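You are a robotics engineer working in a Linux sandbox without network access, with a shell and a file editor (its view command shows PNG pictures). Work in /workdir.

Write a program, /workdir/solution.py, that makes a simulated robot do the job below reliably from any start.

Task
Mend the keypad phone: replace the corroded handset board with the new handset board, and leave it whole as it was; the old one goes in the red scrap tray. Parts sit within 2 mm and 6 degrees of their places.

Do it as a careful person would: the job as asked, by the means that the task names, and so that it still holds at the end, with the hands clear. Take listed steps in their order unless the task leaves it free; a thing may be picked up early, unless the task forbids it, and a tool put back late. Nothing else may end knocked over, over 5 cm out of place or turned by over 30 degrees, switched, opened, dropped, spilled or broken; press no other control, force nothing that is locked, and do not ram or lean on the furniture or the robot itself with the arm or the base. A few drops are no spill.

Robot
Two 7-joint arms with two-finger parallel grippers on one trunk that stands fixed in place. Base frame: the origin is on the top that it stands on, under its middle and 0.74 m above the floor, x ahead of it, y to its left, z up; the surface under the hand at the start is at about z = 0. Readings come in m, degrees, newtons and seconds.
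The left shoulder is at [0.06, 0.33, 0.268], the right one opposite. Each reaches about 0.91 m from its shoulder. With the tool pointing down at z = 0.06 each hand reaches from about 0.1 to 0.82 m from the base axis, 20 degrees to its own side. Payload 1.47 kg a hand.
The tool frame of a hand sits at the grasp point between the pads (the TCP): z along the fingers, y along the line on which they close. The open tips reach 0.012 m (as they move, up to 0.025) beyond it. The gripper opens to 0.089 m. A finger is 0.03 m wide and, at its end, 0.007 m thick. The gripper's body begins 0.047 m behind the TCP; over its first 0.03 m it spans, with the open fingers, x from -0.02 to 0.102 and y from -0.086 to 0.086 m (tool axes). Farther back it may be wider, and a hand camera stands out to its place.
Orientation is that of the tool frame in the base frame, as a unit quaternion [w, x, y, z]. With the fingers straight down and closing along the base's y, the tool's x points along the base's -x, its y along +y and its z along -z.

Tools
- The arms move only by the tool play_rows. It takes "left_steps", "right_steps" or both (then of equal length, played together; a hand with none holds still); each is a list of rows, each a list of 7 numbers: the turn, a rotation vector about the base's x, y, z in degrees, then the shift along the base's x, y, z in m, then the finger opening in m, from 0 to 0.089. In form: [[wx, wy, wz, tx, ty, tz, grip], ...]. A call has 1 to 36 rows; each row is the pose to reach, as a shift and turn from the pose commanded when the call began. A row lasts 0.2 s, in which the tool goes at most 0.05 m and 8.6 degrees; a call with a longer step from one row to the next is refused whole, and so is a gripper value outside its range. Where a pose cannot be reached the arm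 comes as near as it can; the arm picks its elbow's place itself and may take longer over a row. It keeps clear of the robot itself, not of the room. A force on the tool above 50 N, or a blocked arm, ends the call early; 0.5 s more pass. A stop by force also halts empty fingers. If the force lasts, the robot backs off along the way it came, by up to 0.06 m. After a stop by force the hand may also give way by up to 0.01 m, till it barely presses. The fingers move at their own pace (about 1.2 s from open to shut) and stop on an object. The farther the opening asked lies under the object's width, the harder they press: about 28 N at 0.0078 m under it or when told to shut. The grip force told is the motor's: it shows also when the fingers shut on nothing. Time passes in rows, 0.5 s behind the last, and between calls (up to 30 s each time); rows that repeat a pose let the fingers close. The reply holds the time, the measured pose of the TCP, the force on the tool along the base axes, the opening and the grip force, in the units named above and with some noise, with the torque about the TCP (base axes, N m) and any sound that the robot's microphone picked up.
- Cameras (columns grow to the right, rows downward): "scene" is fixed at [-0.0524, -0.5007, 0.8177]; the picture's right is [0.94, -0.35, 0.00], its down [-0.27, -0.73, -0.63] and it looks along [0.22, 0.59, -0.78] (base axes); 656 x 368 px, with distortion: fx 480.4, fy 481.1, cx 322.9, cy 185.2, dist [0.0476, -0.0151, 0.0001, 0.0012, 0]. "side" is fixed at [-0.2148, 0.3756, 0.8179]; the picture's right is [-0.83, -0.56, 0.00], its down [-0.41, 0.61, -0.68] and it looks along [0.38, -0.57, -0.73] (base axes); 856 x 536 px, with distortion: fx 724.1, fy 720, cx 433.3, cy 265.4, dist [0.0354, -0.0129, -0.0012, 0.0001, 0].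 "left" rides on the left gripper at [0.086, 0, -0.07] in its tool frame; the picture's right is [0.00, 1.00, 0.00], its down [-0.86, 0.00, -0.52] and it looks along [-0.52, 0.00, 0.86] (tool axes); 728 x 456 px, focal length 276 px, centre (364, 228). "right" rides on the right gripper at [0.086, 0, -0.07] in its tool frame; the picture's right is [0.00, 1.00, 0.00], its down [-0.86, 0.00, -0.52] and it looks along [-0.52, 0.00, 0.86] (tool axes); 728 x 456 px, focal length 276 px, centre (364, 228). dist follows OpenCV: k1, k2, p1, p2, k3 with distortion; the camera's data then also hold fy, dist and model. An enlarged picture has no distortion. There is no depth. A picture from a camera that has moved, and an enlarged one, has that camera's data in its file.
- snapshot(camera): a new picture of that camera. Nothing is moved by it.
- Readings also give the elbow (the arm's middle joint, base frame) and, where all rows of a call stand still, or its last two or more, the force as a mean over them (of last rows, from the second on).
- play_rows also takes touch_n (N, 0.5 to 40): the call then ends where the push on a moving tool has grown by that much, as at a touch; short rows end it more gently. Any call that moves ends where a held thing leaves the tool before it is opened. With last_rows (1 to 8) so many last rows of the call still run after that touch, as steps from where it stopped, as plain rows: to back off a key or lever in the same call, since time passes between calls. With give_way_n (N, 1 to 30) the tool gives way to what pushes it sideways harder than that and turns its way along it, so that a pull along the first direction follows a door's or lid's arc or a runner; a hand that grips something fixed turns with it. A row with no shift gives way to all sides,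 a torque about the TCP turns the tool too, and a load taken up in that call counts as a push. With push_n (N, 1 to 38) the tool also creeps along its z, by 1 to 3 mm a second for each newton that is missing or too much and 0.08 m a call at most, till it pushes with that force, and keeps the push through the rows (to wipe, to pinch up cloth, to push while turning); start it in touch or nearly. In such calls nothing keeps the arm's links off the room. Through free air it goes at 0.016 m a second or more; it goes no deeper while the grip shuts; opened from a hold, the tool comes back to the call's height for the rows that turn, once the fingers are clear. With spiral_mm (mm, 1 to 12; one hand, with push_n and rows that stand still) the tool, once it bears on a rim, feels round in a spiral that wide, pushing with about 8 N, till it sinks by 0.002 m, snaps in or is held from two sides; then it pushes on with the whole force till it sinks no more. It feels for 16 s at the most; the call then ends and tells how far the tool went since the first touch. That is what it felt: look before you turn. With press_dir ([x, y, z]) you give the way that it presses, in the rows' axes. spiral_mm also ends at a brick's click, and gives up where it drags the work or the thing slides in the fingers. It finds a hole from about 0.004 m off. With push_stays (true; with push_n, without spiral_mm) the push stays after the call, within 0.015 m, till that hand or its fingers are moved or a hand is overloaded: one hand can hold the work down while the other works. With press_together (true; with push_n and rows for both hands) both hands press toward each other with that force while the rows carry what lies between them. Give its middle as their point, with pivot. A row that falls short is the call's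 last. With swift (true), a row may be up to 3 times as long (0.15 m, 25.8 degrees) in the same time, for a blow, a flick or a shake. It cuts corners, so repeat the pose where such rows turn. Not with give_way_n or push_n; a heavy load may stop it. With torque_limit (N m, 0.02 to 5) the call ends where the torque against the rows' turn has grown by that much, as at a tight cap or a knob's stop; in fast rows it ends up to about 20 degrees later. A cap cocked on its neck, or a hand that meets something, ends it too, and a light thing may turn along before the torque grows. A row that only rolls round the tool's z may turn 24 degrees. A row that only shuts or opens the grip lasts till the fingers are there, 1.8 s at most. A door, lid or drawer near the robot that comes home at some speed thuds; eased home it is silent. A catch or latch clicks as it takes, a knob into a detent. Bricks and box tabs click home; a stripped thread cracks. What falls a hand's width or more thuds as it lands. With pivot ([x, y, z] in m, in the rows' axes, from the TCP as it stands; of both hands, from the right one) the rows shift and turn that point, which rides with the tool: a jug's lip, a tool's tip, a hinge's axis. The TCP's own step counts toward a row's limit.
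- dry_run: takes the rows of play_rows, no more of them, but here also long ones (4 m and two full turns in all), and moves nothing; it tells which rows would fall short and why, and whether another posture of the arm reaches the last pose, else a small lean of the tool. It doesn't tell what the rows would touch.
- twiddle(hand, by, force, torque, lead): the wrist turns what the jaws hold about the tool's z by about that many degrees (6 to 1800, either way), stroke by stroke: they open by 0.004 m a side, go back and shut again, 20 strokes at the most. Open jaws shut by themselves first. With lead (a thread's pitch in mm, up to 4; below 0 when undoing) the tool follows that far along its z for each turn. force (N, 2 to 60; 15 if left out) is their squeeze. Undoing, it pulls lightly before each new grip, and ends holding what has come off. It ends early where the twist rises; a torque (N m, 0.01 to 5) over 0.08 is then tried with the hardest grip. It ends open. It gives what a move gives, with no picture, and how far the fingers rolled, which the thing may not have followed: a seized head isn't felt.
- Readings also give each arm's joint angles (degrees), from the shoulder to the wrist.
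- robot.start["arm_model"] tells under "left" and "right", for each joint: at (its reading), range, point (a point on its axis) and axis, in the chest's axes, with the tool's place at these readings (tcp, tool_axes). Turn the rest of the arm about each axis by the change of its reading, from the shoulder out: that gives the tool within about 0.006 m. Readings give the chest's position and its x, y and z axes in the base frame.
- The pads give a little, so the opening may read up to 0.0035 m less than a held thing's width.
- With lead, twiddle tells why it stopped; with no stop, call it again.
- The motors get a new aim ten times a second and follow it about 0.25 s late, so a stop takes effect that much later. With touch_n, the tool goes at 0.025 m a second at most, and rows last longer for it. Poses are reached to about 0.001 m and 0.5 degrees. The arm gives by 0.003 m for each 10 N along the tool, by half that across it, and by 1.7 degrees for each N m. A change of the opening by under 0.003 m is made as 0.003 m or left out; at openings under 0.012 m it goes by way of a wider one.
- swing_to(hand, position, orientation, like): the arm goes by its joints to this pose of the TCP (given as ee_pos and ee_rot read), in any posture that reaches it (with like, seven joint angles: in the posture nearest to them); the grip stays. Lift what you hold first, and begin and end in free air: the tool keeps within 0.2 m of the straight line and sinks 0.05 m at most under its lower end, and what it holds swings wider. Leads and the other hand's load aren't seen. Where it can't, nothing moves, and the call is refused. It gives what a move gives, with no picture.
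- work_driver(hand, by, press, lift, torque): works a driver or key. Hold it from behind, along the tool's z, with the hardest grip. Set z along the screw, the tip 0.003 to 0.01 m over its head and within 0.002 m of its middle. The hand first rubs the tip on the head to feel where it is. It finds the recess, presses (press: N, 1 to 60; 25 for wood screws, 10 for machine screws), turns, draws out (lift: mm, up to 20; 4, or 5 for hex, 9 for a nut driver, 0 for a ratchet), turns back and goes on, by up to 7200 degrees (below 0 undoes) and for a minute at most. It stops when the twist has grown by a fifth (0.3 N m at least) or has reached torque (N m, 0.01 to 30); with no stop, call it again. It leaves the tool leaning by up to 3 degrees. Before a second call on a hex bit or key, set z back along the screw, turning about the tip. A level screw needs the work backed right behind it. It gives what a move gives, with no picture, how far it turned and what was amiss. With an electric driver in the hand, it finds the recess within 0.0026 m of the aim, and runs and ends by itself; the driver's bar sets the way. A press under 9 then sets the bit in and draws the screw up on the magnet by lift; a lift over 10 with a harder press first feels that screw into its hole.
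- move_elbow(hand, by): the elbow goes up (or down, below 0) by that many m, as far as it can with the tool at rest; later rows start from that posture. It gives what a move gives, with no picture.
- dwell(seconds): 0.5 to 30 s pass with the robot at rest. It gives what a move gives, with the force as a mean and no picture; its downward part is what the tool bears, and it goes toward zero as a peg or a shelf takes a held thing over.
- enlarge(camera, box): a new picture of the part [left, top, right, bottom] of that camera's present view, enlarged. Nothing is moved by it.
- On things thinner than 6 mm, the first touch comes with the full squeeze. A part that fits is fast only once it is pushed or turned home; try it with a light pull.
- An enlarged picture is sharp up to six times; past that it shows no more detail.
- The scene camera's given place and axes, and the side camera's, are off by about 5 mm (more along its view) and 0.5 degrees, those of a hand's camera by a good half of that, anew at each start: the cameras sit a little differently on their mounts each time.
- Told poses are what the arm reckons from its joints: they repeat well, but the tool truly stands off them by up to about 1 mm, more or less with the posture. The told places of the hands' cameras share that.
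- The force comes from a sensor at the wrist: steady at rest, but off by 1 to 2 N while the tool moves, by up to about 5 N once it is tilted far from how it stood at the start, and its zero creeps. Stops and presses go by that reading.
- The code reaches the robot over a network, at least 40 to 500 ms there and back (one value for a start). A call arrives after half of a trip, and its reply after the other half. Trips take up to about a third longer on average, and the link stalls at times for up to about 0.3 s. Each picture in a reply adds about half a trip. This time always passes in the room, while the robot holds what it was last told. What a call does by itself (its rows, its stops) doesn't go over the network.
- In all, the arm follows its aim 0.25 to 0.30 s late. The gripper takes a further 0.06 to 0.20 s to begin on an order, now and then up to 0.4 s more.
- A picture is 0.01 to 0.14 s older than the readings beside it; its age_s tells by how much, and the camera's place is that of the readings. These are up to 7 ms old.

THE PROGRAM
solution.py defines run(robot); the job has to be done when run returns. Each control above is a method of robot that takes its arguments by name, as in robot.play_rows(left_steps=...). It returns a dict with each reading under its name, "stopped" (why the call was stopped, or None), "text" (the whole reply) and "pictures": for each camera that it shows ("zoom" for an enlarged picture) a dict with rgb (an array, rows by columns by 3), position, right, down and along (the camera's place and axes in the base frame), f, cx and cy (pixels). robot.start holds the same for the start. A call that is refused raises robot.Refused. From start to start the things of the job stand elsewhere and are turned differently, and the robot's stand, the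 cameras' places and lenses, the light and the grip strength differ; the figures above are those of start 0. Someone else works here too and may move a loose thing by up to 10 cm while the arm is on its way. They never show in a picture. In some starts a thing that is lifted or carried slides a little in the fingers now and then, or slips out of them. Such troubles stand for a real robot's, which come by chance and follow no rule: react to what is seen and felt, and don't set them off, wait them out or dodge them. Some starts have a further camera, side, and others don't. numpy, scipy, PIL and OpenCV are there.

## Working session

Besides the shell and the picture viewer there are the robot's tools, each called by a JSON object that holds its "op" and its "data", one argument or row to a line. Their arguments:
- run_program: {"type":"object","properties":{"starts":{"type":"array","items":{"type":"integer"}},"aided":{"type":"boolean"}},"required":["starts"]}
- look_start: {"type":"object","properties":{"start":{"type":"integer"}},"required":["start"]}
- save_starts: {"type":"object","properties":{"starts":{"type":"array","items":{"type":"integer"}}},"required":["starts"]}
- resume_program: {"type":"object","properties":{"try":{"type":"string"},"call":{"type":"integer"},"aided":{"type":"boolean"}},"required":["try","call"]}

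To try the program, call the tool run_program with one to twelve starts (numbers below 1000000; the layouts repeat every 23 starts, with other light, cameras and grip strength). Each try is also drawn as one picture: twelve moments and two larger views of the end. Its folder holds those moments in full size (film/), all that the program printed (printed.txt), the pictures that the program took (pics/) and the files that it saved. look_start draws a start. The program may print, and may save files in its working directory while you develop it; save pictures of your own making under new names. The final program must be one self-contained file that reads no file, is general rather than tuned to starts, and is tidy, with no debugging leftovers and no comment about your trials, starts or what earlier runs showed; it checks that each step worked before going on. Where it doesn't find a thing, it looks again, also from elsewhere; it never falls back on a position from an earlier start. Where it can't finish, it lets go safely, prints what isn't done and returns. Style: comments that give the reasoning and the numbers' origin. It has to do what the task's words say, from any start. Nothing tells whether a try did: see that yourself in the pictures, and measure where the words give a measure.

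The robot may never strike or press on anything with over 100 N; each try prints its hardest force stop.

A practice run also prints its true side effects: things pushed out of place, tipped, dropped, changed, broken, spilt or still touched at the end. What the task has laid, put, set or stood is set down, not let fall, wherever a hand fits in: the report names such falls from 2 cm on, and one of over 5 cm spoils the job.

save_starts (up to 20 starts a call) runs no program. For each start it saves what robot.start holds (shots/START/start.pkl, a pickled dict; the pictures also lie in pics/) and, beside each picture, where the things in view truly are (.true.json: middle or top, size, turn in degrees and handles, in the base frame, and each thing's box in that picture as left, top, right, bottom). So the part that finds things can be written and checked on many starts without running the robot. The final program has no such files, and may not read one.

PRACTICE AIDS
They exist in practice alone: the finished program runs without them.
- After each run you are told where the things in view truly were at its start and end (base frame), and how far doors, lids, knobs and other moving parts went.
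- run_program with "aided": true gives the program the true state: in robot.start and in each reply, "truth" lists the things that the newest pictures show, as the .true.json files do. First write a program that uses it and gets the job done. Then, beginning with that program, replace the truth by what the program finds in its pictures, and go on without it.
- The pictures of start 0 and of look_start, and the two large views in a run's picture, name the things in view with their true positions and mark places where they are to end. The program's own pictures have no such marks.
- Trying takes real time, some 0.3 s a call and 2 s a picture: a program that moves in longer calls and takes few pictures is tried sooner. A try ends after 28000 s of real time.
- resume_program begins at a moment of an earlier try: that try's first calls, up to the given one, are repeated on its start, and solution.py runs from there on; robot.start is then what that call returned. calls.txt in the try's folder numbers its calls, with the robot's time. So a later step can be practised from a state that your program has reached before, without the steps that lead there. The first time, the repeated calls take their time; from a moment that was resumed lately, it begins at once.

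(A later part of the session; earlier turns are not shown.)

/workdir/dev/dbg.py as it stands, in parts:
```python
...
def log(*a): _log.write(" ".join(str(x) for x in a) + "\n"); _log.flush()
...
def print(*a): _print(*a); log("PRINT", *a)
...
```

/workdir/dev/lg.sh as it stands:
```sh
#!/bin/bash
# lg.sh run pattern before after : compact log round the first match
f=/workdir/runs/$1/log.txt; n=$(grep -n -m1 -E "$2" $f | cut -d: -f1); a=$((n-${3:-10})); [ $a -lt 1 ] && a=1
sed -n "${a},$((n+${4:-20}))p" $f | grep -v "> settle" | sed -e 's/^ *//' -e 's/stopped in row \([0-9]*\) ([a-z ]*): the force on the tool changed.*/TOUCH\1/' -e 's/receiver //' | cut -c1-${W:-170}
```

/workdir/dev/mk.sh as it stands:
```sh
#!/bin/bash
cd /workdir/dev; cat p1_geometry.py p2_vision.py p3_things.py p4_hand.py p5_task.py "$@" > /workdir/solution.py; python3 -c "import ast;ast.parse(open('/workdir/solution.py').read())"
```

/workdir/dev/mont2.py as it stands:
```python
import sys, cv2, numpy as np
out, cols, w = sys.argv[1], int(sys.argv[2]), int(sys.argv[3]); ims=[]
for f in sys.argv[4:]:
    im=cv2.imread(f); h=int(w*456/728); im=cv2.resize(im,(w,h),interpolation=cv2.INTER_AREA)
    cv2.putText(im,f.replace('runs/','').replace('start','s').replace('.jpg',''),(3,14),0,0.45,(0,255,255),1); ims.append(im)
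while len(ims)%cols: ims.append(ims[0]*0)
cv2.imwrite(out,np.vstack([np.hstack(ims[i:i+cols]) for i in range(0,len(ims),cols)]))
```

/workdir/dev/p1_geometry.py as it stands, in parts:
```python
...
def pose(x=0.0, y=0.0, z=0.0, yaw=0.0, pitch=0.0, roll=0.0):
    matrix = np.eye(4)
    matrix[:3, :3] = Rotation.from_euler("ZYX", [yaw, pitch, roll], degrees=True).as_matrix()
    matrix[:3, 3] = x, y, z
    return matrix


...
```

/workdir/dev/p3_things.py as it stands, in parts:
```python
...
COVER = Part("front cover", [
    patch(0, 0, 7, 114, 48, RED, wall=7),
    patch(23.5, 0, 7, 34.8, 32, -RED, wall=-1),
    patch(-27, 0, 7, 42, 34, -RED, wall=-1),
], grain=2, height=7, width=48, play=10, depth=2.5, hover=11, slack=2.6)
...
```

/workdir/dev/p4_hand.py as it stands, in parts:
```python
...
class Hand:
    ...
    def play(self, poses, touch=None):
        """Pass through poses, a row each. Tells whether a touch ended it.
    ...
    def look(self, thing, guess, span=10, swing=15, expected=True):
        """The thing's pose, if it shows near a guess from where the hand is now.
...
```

View /tmp/m1.png

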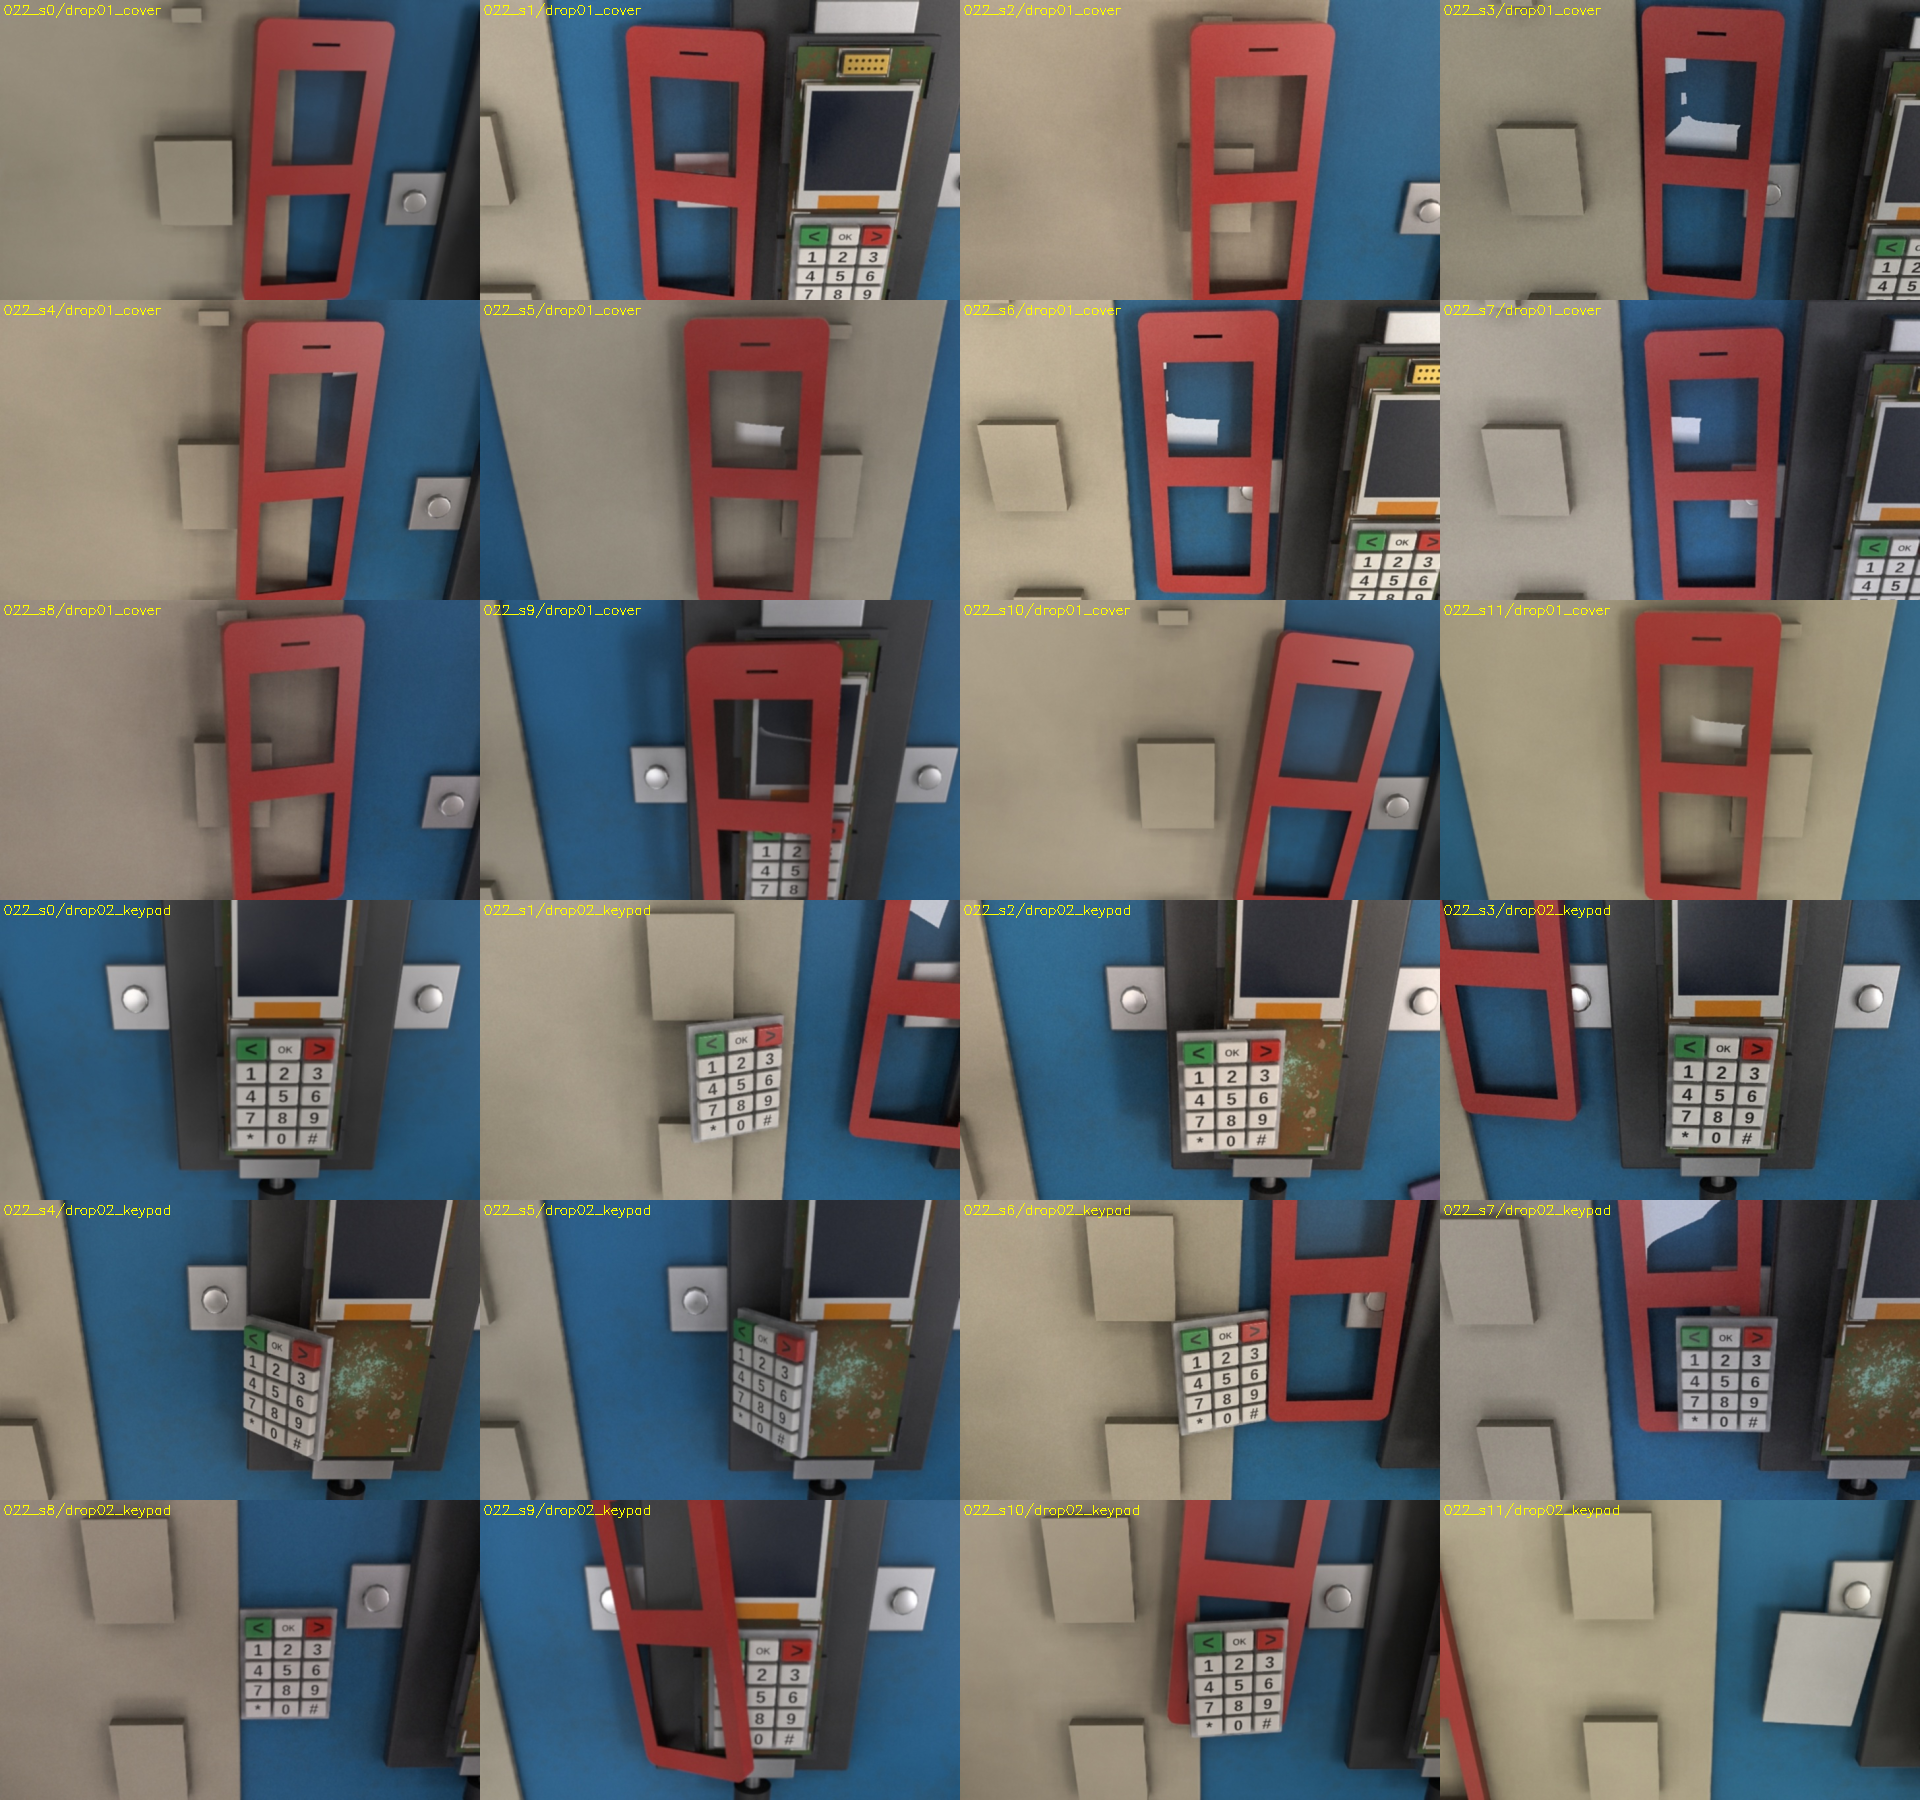

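View /tmp/m2.png

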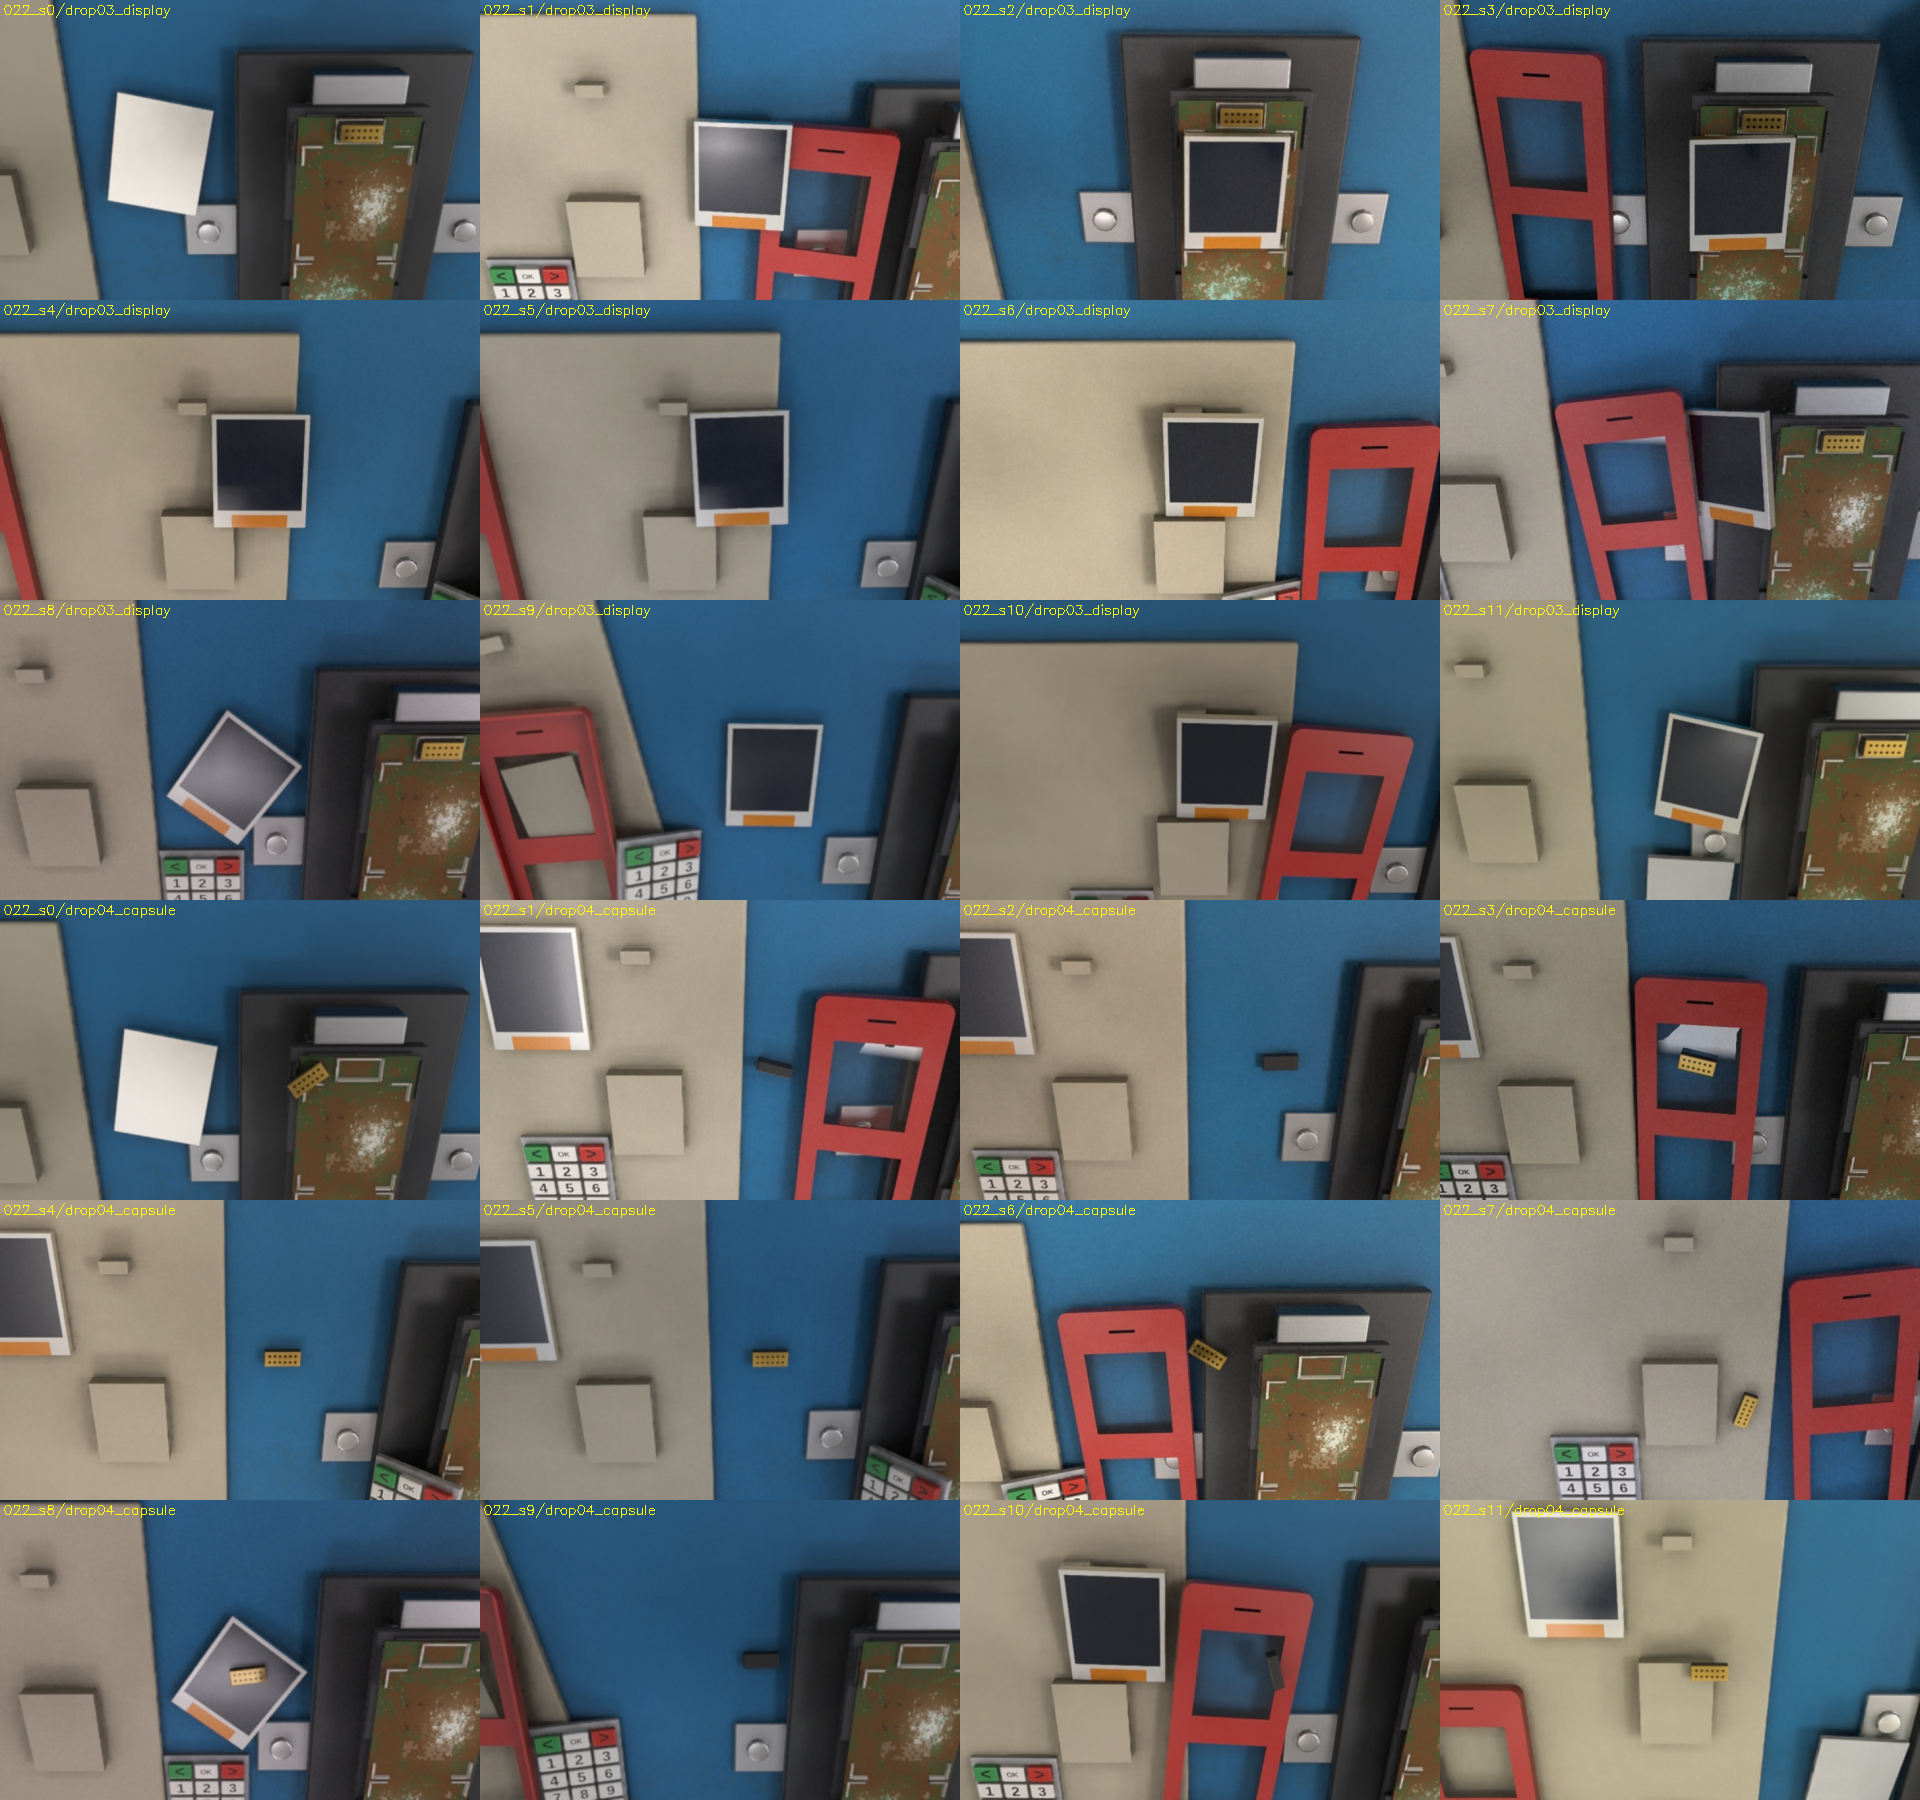

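View /tmp/m3.png

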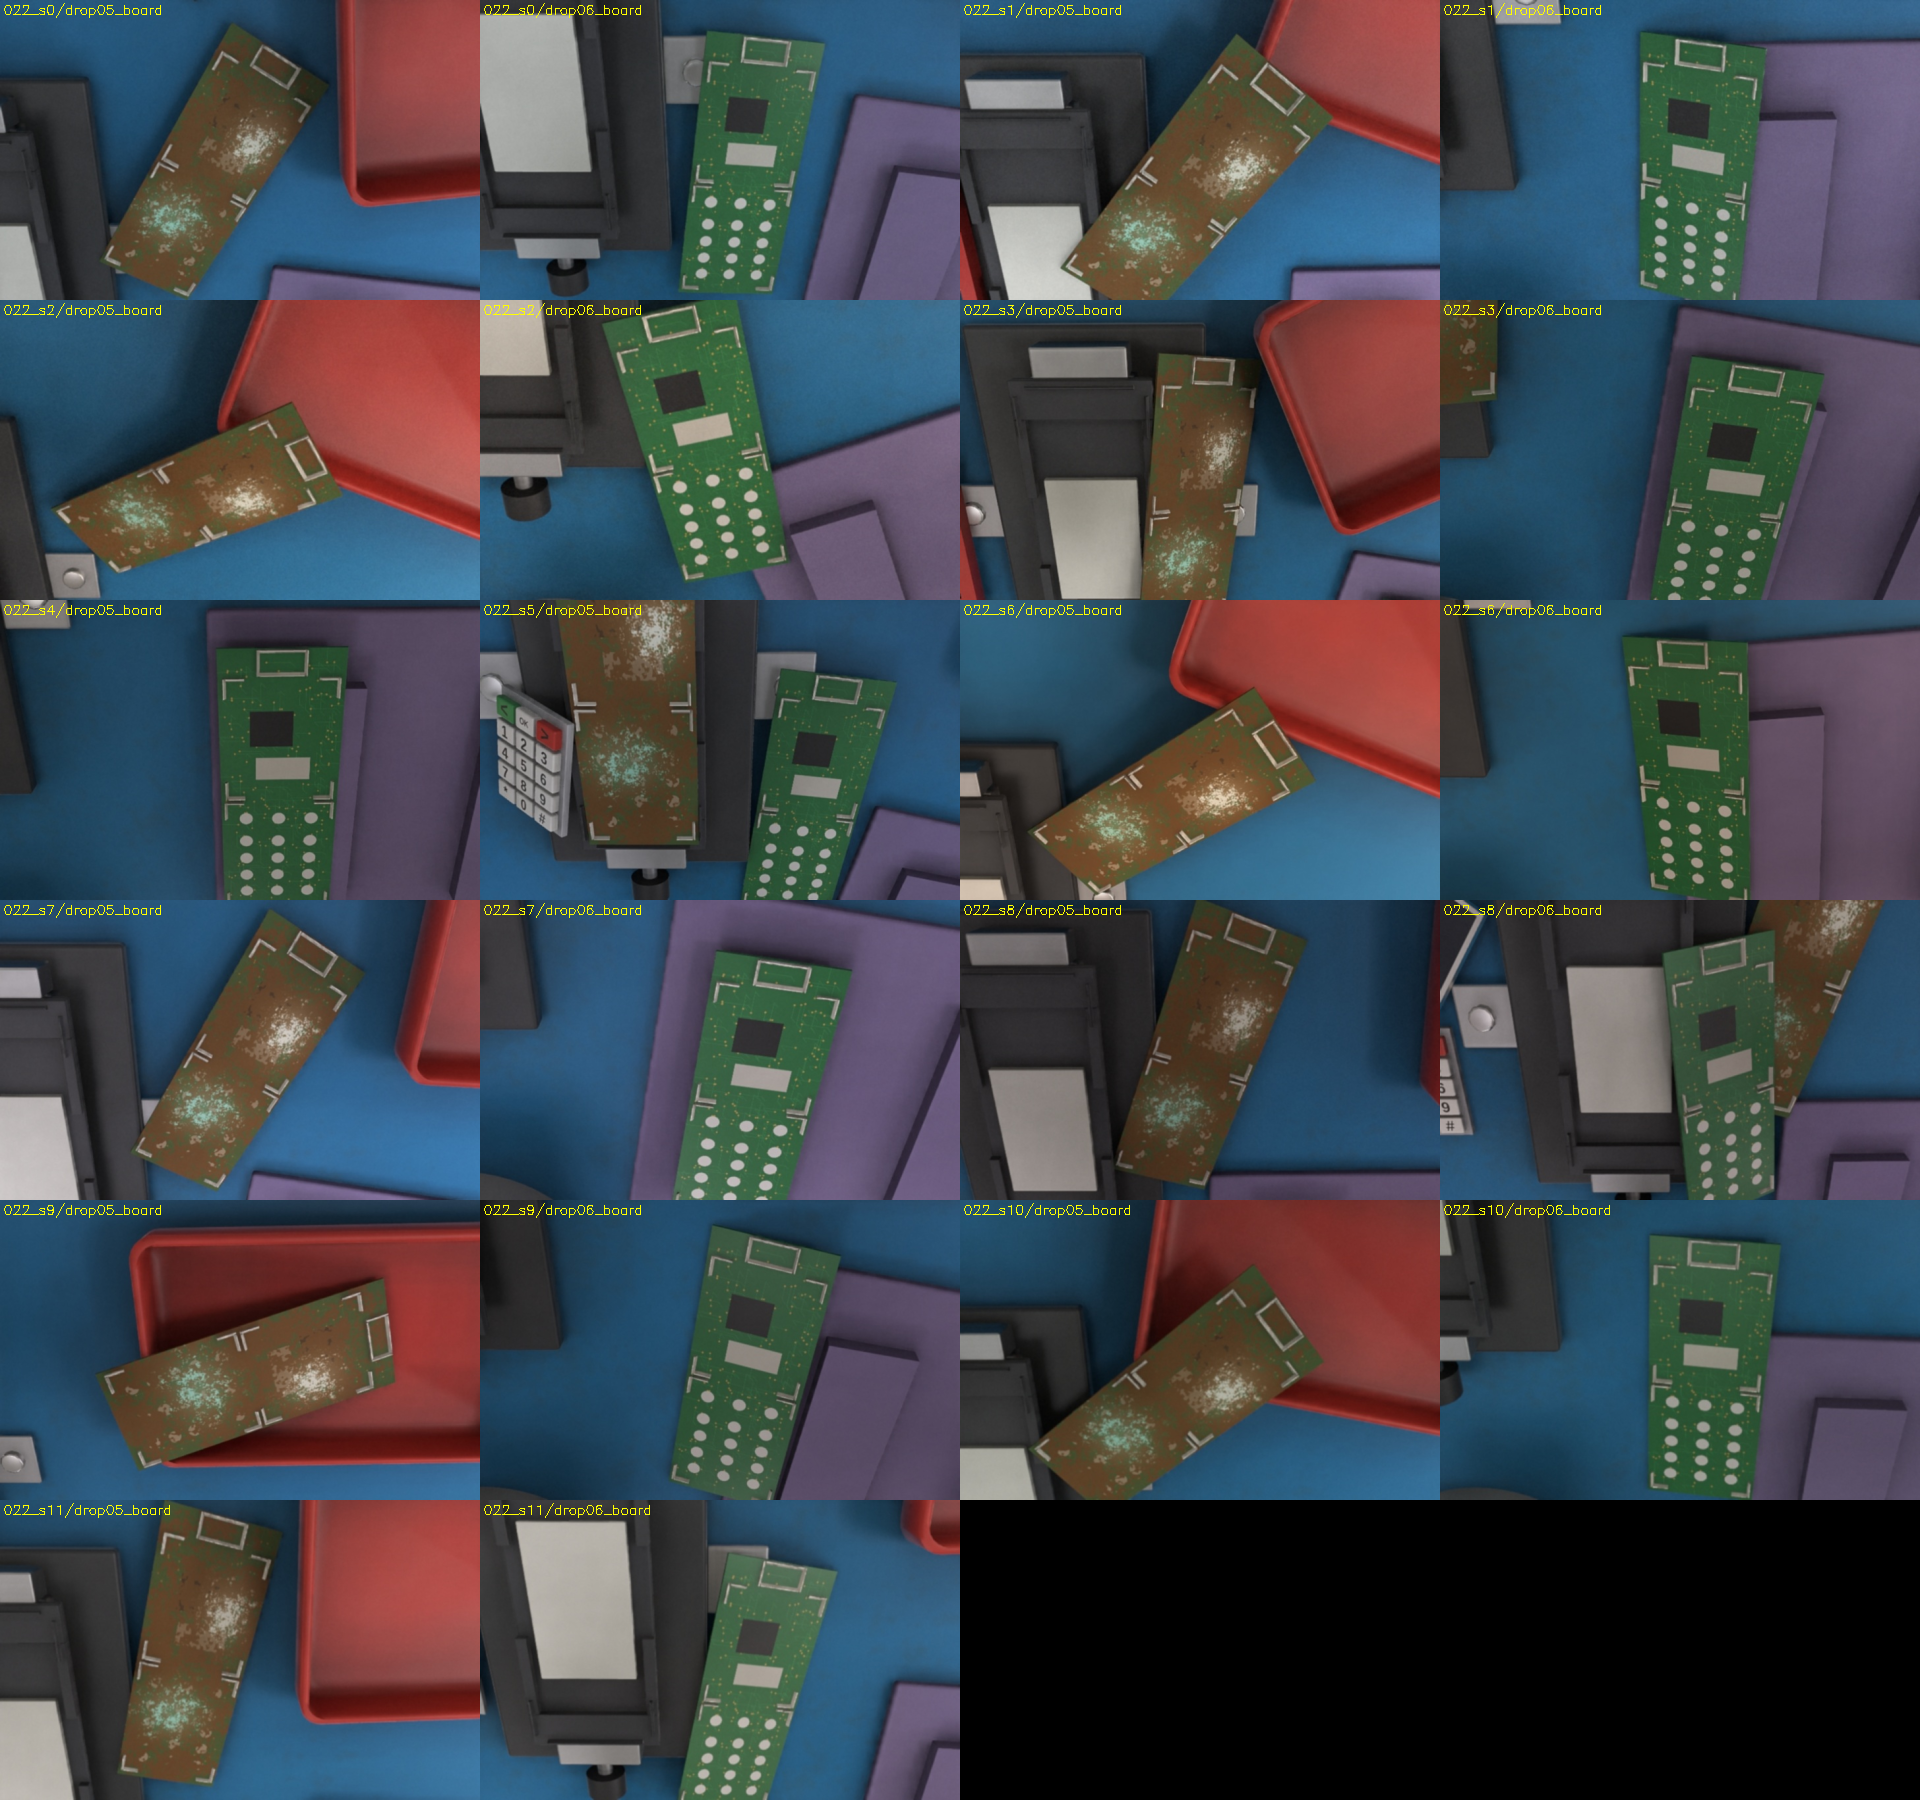

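```bash
cd /workdir; for r in 022_start6 022_start2 022_start11; do echo == $r; W=150 dev/lg.sh $r "cannot reach" 6 1; done; for r in 022_start0 022_start9 022_start4; do echo == $r; W=150 dev/lg.sh $r "PRINT.*left the tool" 9 1; done; echo; W=150 dev/lg.sh 022_start9 "keypad slipped" 12 1
```

```text
== 022_start6
misfit 28.44 -27.64
look v082 keypad None q [0.05, 0.12, 0.07, 0.07, 0.05, 0.05, 0.07, 0.1, 0.05, 0.07, 0.03, 0.07, 0.07, 0.1, 0.07, 0.1, 0.05, 0.1, 0.1, 0.07, 0.05, 0.1,
#83 t142 r (152.80 175.60 190.80|-0.00 -0.11 0.11) F [0.4, 0.5, -0.1] w36.0 0.1 
#85 t146 r (150.10 100.30 189.50|-0.00 -0.11 0.11) F [0.4, 0.3, -0.5] w36.0 0.1 
look v086 keypad (153.69 99.27 3.76|-176.90 1.56 -14.57) q [0.25, 0.68, 0.5, 0.28, 0.33, 0.68, 0.55, 0.28, 0.2, 0.68, 0.53, 0.15, 0.3, 0.7, 0.5, 0.5, 
#87 t153 r (153.30 99.60 93.80|-137.55 -0.17 -0.19) F [-0.1, 0.4, 0.1] w36.0 0.0  right hand out of reach, approached as far as the arm can: row 23 (r
PRINT Trying again: the right hand cannot reach there.
> let_go 
== 022_start2
look v175 capsule None q [0.14, 0.14, 0.14, 0.12, 0.14, 0.11, 0.12, 0.09, 0.14, 0.14, 0.16, 0.18, 0.14, 0.14, 0.14, 0.07, 0.14, 0.14, 0.12, 0.11, 0.14
#176 t304 r (215.50 66.90 190.50|0.00 0.11 0.34) F [-0.5, 0.6, -0.1] w20.4 0.1 
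look v177 capsule None q [0.12, 0.11, 0.11, 0.14, 0.12, 0.18, 0.11, 0.14, 0.12, 0.16, 0.12, 0.14, 0.0, 0.12, 0.09, 0.2, 0.12, 0.14, 0.11, 0.14, 0.14, 
#178 t306 r (213.80 66.90 190.30|-0.00 0.23 -0.46) F [-0.4, 0.3, 0.2] w20.4 0.1 
look v179 capsule None q [0.14, 0.16, 0.11, 0.11, 0.14, 0.14, 0.12, 0.14, 0.14, 0.16, 0.12, 0.11, 0.14, 0.16, 0.14, 0.14, 0.02, 0.12, 0.16, 0.18, 0.12
#180 t309 r (155.20 243.90 190.20|-0.11 -0.23 -0.34) F [-0.4, 0.6, -0.1] w20.4 0.2  right hand out of reach, approached as far as the arm can: row 8 (
PRINT Trying again: the right hand cannot reach there.
> let_go 
== 022_start11
#87 t146 r (170.20 -43.50 189.90|-0.23 -0.12 -0.23) F [-0.2, -0.3, 0.1] w35.6 0.0 
look v088 keypad None q [0.1, 0.25, 0.17, 0.2, 0.12, 0.23, 0.2, 0.15, 0.1, 0.23, 0.23, 0.23, 0.1, 0.25, 0.28, 0.2, 0.1, 0.15, 0.17, 0.15, 0.1, 0.2, 0.
#89 t148 r (149.90 58.00 190.00|0.34 -0.23 0.23) F [-0.3, 0.1, -0.3] w35.6 0.0 
#91 t153 r (150.80 211.90 190.10|0.11 -0.11 -0.23) F [-0.4, -0.3, -0.2] w35.6 0.1 
look v092 keypad None q [0.03, 0.2, 0.12, 0.17, 0.17, 0.15, 0.23, 0.15, 0.2, 0.17, 0.1, 0.17, 0.03, 0.23, 0.17, 0.12, 0.17, 0.17, 0.15, 0.17, 0.17, 0.
#93 t154 r (150.20 235.50 190.20|0.11 -0.11 -0.23) F [-0.7, 0.0, 0.0] w35.6 0.0  right hand out of reach, approached as far as the arm can: row 3 (row
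PRINT Trying again: the right hand cannot reach there.
> let_go 
== 022_start0
#46 t97 r (202.20 94.10 37.80|-2.64 0.08 8.60) F [0.2, -0.1, 0.3] w58.0 0.1 
#47 t98 r (202.30 94.20 37.60|-2.75 0.09 8.60) F [0.3, 0.2, 0.2] w58.0 0.2 
> lower 6.56 
#48 t102 r (202.40 94.50 32.00|-2.75 0.09 8.60) F [0.0, 0.0, 0.6] w58.0 0.3 TOUCH12
misfit 0.37 -0.34
look v049 front cover (202.67 99.44 6.35|-2.72 0.11 8.66) q [0.87, 0.87]
misfit 0.37 -0.34
#50 t105 r (202.40 94.10 35.10|-2.76 -0.02 8.72) F [0.0, -0.1, 0.1] w39.7 0.1 stopped in row 2 (right hand): the held thing left the tool; the command
PRINT Trying again: the right hand was stopped: stopped in row 2 (right hand): the held thing left the tool; the commanded pose is now the measured on
> let_go 
== 022_start9
#49 t84 r (186.30 18.40 59.90|2.85 0.32 -12.86) F [0.1, 0.4, 0.1] w58.1 0.0 
#50 t86 r (187.10 18.50 60.00|2.97 0.21 -12.40) F [-0.1, 0.4, 0.0] w58.1 0.1 
> lower 6.71 
#51 t89 r (187.10 18.70 52.60|2.97 0.21 -12.40) F [0.0, 0.4, 0.1] w58.1 0.1 
#52 t90 r (187.10 18.60 54.80|2.97 0.21 -12.40) F [0.1, 0.3, -0.2] w58.1 0.0 
misfit 0.27 0.10
look v053 front cover (187.08 11.89 29.20|2.93 0.33 -12.20) q [0.88, 0.88, 0.09]
misfit 0.27 0.10
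#54 t92 r (187.60 20.20 58.60|2.99 0.09 -12.29) F [-0.3, 1.4, 1.2] w39.3 0.0 stopped in row 2 (right hand): the held thing left the tool; the commande
PRINT Trying again: the right hand was stopped: stopped in row 2 (right hand): the held thing left the tool; the commanded pose is now the measured on
> let_go 
== 022_start4
> pick new board 
#302 t521 l (121.90 -132.90 45.60|0.36 12.06 0.15) F [-0.7, 0.1, 0.0] w45.6 0.0 
> lower 8.17 
#303 t524 l (122.20 -133.10 40.00|0.36 12.06 0.15) F [-0.6, 0.7, 0.8] w45.6 0.1 TOUCH12
misfit 0.39 -0.20
look v304 new board (120.65 -133.00 13.96|0.28 -0.13 0.08) q [0.97, 0.97, 0.46, 0.47]
misfit 0.39 -0.20
#305 t527 l (121.80 -133.30 41.50|0.30 11.82 -0.43) F [-0.7, -1.3, 2.0] w33.6 0.0 stopped in row 3 (left hand): the held thing left the tool; the comm
PRINT Trying again: the left hand was stopped: stopped in row 3 (left hand): the held thing left the tool; the commanded pose is now the measured one.
> let_go 

#137 t221 r (163.20 -0.50 54.40|-0.11 -0.23 0.00) F [0.4, 0.4, 0.0] w35.6 0.1 
misfit 0.27 0.39
look v138 keypad (163.52 -0.60 27.24|-0.08 -0.12 -0.04) q [0.82, 0.82, 0.28, 0.3]
misfit 0.27 0.39
#139 t223 r (163.20 -0.30 54.70|-0.11 -0.23 0.00) F [0.4, 0.4, 0.1] w32.0 26.0 
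#140 t225 r (163.40 -0.60 60.90|-0.11 -0.23 0.11) F [0.3, 0.2, -0.2] w32.0 26.0 
#141 t226 r (163.40 -0.60 65.60|-0.11 -0.23 0.00) F [0.3, 0.2, -0.3] w32.0 25.6 
misfit 1.36 -1.12
look v142 keypad (162.14 -1.02 36.42|-0.41 0.78 0.44) q [0.78, 0.78, 0.2, 0.5]
grip (0.72 0.26 29.19|0.32 -1.02 -0.38)
> bring_over (162.63 178.42 6.96|0.05 0.00 0.00) 
#143 t230 r (170.50 151.10 66.30|-1.46 -1.63 -2.27) F [0.5, -5.1, 4.9] w36.3 27.8 stopped in row 13 (right hand): the held thing left the tool; the co
PRINT Trying again: the keypad slipped out of the fingers.
> let_go 
```

```bash
cd /workdir; W=130 dev/lg.sh 022_start0 "PRINT.*left the tool" 0 26 | grep -v misfit; W=130 dev/lg.sh 022_start0 "> pick front" 0 12 | grep -v misfit; python3 dev/mont2.py /tmp/m1.png 3 600 runs/022_start0/v049.jpg $(ls -v runs/022_start0/v05*.jpg | head -1) $(ls -v runs/022_start0/v06*.jpg | head -1) runs/022_start9/v053.jpg $(ls -v runs/022_start9/v05[5-9].jpg | head -1) runs/022_start4/v304.jpg
```

```text
PRINT Trying again: the right hand was stopped: stopped in row 2 (right hand): the held thing left the tool; the commanded pose is
> let_go 
> release 
#51 t106 r (202.60 94.40 35.20|-2.76 -0.02 8.72) F [0.4, -0.1, 0.1] w44.1 0.0 
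#52 t109 r (202.20 94.50 65.90|-2.76 -0.02 8.83) F [0.1, 0.1, 0.0] w43.5 0.1 
> find front cover 
#53 t112 r (203.70 98.70 66.70|-2.86 -0.11 0.12) F [-0.1, 0.0, 0.0] w57.7 0.1 
look v054 front cover (203.29 103.60 7.02|-2.85 0.22 9.69) q [0.36, 0.9, 0.35]
> pick front cover 
#55 t115 r (202.70 98.50 37.70|-2.73 0.35 9.63) F [0.3, 0.0, 0.2] w57.7 0.0 
#56 t117 r (202.90 98.20 37.70|-2.85 0.36 9.75) F [0.1, 0.1, 0.0] w57.7 0.1 
> lower 6.48 
#57 t120 r (202.90 98.50 30.90|-2.85 0.36 9.75) F [0.0, 0.3, 0.7] w58.0 0.1 TOUCH12
#58 t122 r (202.70 98.20 31.70|-2.85 0.36 9.75) F [0.1, 0.2, 0.3] w57.7 0.0 
look v059 front cover (203.01 103.58 6.96|-2.88 0.16 9.97) q [0.87, 0.87, 0.24]
#60 t125 r (203.00 98.80 33.30|-2.85 0.25 9.86) F [0.5, 1.2, 2.9] w48.1 27.3 
#61 t127 r (202.80 98.20 37.70|-2.85 0.24 9.75) F [0.6, 0.1, 0.1] w48.1 27.1 
#62 t129 r (202.60 98.20 66.50|-2.85 0.35 9.63) F [0.2, 0.0, 0.0] w48.1 27.3 
look v063 front cover (202.53 102.26 39.84|-2.93 0.42 9.63) q [0.85, 0.85]
grip (-0.07 0.04 26.47|0.09 -0.01 -0.09)
> bring_over (217.73 238.57 6.90|-0.08 0.00 0.00) 
> pick front cover 
#21 t47 r (190.30 1.00 58.20|-0.23 -0.34 -0.23) F [0.3, 0.1, 0.5] w58.0 0.0 
#22 t49 r (190.30 0.20 57.50|-0.23 0.23 0.23) F [0.1, 0.1, 0.1] w58.0 0.0 
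> lower 6.42 
#23 t52 r (190.70 0.20 50.80|-0.23 0.23 0.23) F [-0.1, 0.3, 0.6] w58.0 0.0 
#24 t54 r (190.50 0.60 52.20|-0.23 0.23 0.34) F [-0.1, 0.2, 0.0] w58.0 0.0 
look v025 front cover (190.24 0.45 26.23|-0.06 -0.20 0.30) q [0.86, 0.86]
#26 t57 r (190.50 0.70 52.30|-0.23 0.23 0.34) F [0.1, 0.1, 0.5] w48.1 27.3 
#27 t60 r (190.40 0.20 58.20|-0.23 0.23 0.34) F [0.0, 0.2, -0.1] w48.1 27.3  heard: pop
#28 t61 r (190.50 0.00 65.90|-0.23 0.23 0.34) F [0.1, 0.0, 0.0] w48.1 27.4 
```

View /tmp/m1.png

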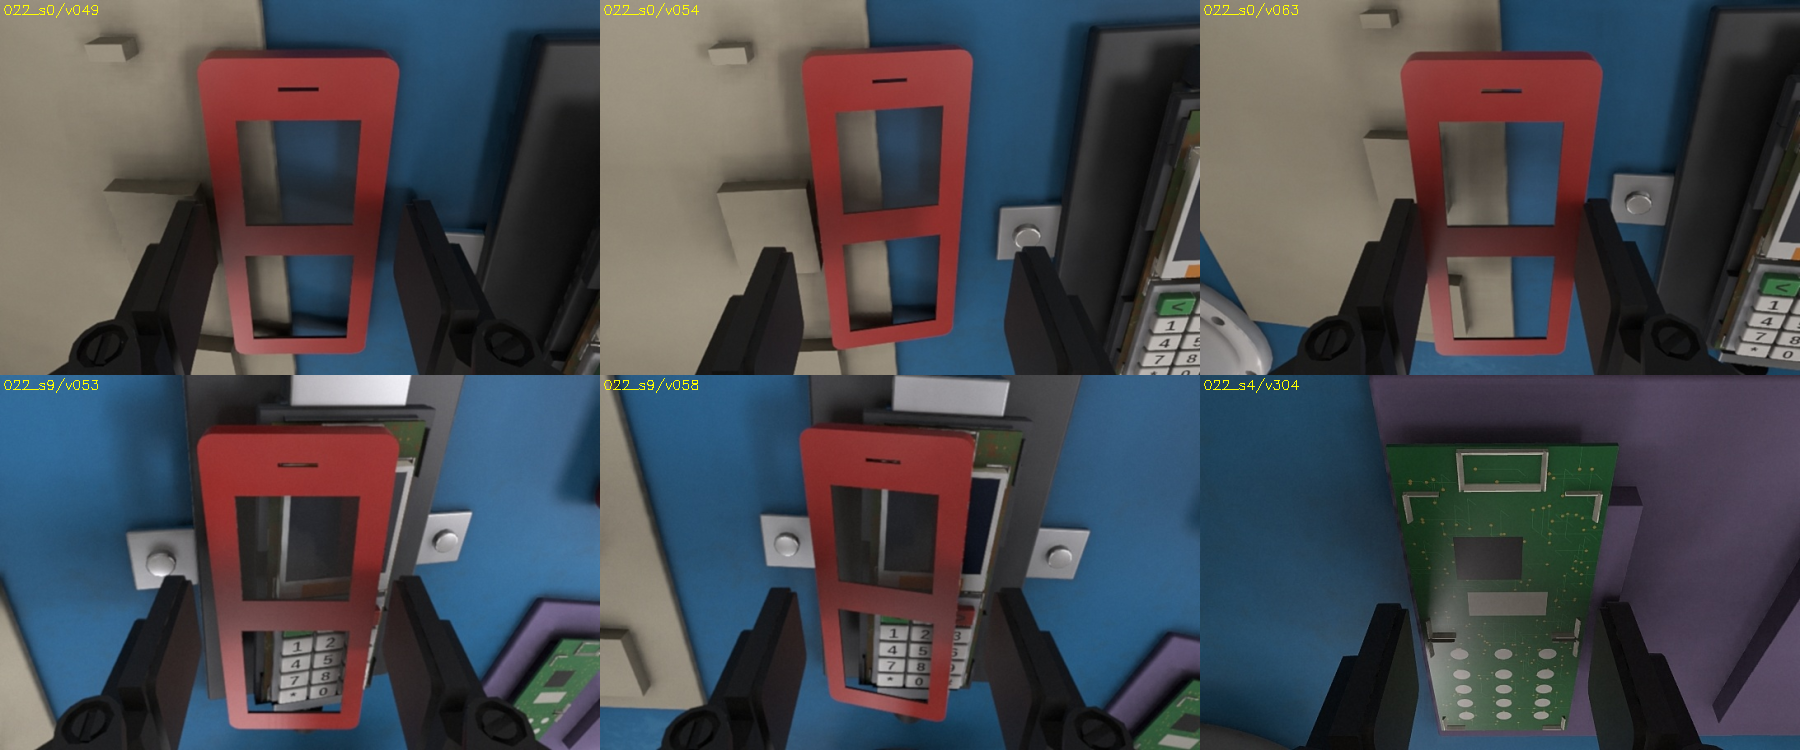

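```bash
cd /workdir; sed -n 50,57p runs/022_start9/calls.txt | cut -c1-200; grep "cal v" runs/022_start9/log.txt | cut -c1-150; cat > dev/res.py <<'EOF'

def resumed(robot, side, cal):
    import re
    robot.start['pictures'] = {s: robot.snapshot(camera=s)['pictures'][s] for s in (side,)}
    o = robot.dwell(seconds=0.5); robot.start.update({k: v for k, v in o.items() if k != 'pictures'})
    h = Hand(robot, side, {})
    a, b = [[float(x) for x in re.split(r"[ |]", g)] for g in re.findall(r"\(([^)]*)\)", cal)]
    h.mount_error, h.mount, h.calibrated = pose(*a), pose(*b), True
    h.opening = h.width
    return h
EOF
cat > dev/x3.py <<EOF
def run(robot):
    h = resumed(robot, 'right', "$(grep -m1 'cal v' runs/022_start9/log.txt | cut -c1-150)")
    place = pose(187.08, 11.89, 29.20, 2.93, 0.33, -12.2)
    for w in (54, 50.5, 47, 44, 40):
        h.opening = w
        try: h.play([h.tool] * 3)
        except Mishap as m: print(m)
        h.look(COVER, place)
EOF
dev/mk.sh dbg.py res.py x3.py
```

```text
50 86.0 s play_rows
51 89.2 s play_rows
52 90.3 s play_rows
53 90.4 s enlarge
54 92.3 s play_rows
55 93.5 s play_rows
56 95.2 s play_rows
57 97.2 s play_rows
    cal v008 (-0.90 0.76 -2.43|-0.09 -0.10 0.04) (85.64 -0.10 -70.23|90.06 0.04 -31.18) [1.0, 1.0, 1.0]
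    cal v339 (2.51 1.88 -0.30|-0.03 0.13 0.02) (86.60 -0.07 -69.80|90.03 0.10 -31.22) [1.0, 1.0, 1.0]
```

{"op": "resume_program", "data": {
  "try": "022_start9",
  "call": 53
}}

```text
start 9: the program ran to its end; ended at 100 s after 12 calls; force stops 0; side effects: kp front is still touched; picture: runs/023_start9/film.png
truly, at the start (base frame, m): new handset board middle [0.074, -0.14, 0.015], turned -101.0 degrees; keypad middle [0.163, 0.0, 0.031], turned -90.0 degrees; small display middle [0.211, 0.0, 0.029], turned -90.0 degrees; front cover middle [0.19, 0.0, 0.029], turned -90.0 degrees; scrap top [0.243, -0.193, 0.006], turned -89.0 degrees; leaflet middle [0.502, 0.047, 0.133], turned -96.0 degrees; washer middle [0.247, -0.447, 0.015], turned -90.0 degrees; red scrap tray middle [0.243, -0.193, 0.015], turned -89.0 degrees; washer middle [0.247, -0.492, 0.015], turned -90.0 degrees; clamp jaw middle [0.18, -0.451, 0.015], turned -90.0 degrees; cream cover rest middle [0.185, 0.185, 0.008], turned -90.0 degrees; thumb nut middle [0.247, -0.56, 0.014], turned -90.0 degrees; grey clamp rest middle [0.185, -0.515, 0.008], turned -90.0 degrees; clamp jaw middle [0.12, -0.451, 0.015], turned -90.0 degrees; cleaned circuit board middle [0.185, -0.545, 0.015], turned -90.0 degrees
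truly, at the end (base frame, m): new handset board middle [0.074, -0.14, 0.015], turned -101.0 degrees; keypad middle [0.163, 0.0, 0.03], turned -90.0 degrees; small display middle [0.211, 0.0, 0.029], turned -90.0 degrees; front cover middle [0.187, 0.013, 0.032], turned -87.0 degrees; corroded handset board middle [0.19, 0.0, 0.027], turned -90.0 degrees; scrap top [0.243, -0.193, 0.006], turned -89.0 degrees; cream cover rest middle [0.185, 0.185, 0.008], turned -90.0 degrees; red scrap tray middle [0.243, -0.193, 0.015], turned -89.0 degrees; purple board rest middle [0.067, -0.177, 0.008], turned -101.0 degrees; leaflet middle [0.502, 0.047, 0.133], turned -96.0 degrees; mended orange phone middle [0.15, 0.465, 0.008], turned -90.0 degrees; brown return box inner wall middle [0.15, 0.577, 0.002], turned to -0.0 degrees (shut 90.0, open 0.0); brown return box wall top middle [0.15, 0.605, 0.002], turned to -0.0 degrees (shut 90.0, open 0.0); brown return box front wall middle [0.15, 0.632, 0.002], turned to -0.0 degrees (shut 90.0, open 0.0); leaflet middle [0.469, 0.8, 0.133], turned -90.0 degrees; brown return box middle [0.15, 0.731, 0.002], turned 0.0 degrees
truly, parts that move: brown return box inner wall turns from 90 (shut) to 0 (open) degrees: -0 at the start, -0 to -0 on the way, -0 at the end; brown return box wall top turns from 90 (shut) to 0 (open) degrees: -0 at the start, -0 to -0 on the way, -0 at the end; brown return box front wall turns from 90 (shut) to 0 (open) degrees: -0 at the start, -0 to -0 on the way, -0 at the end
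the right hand was stopped: stopped in row 3 (right hand): the held thing left the tool; the commanded pose is now the measured one
```

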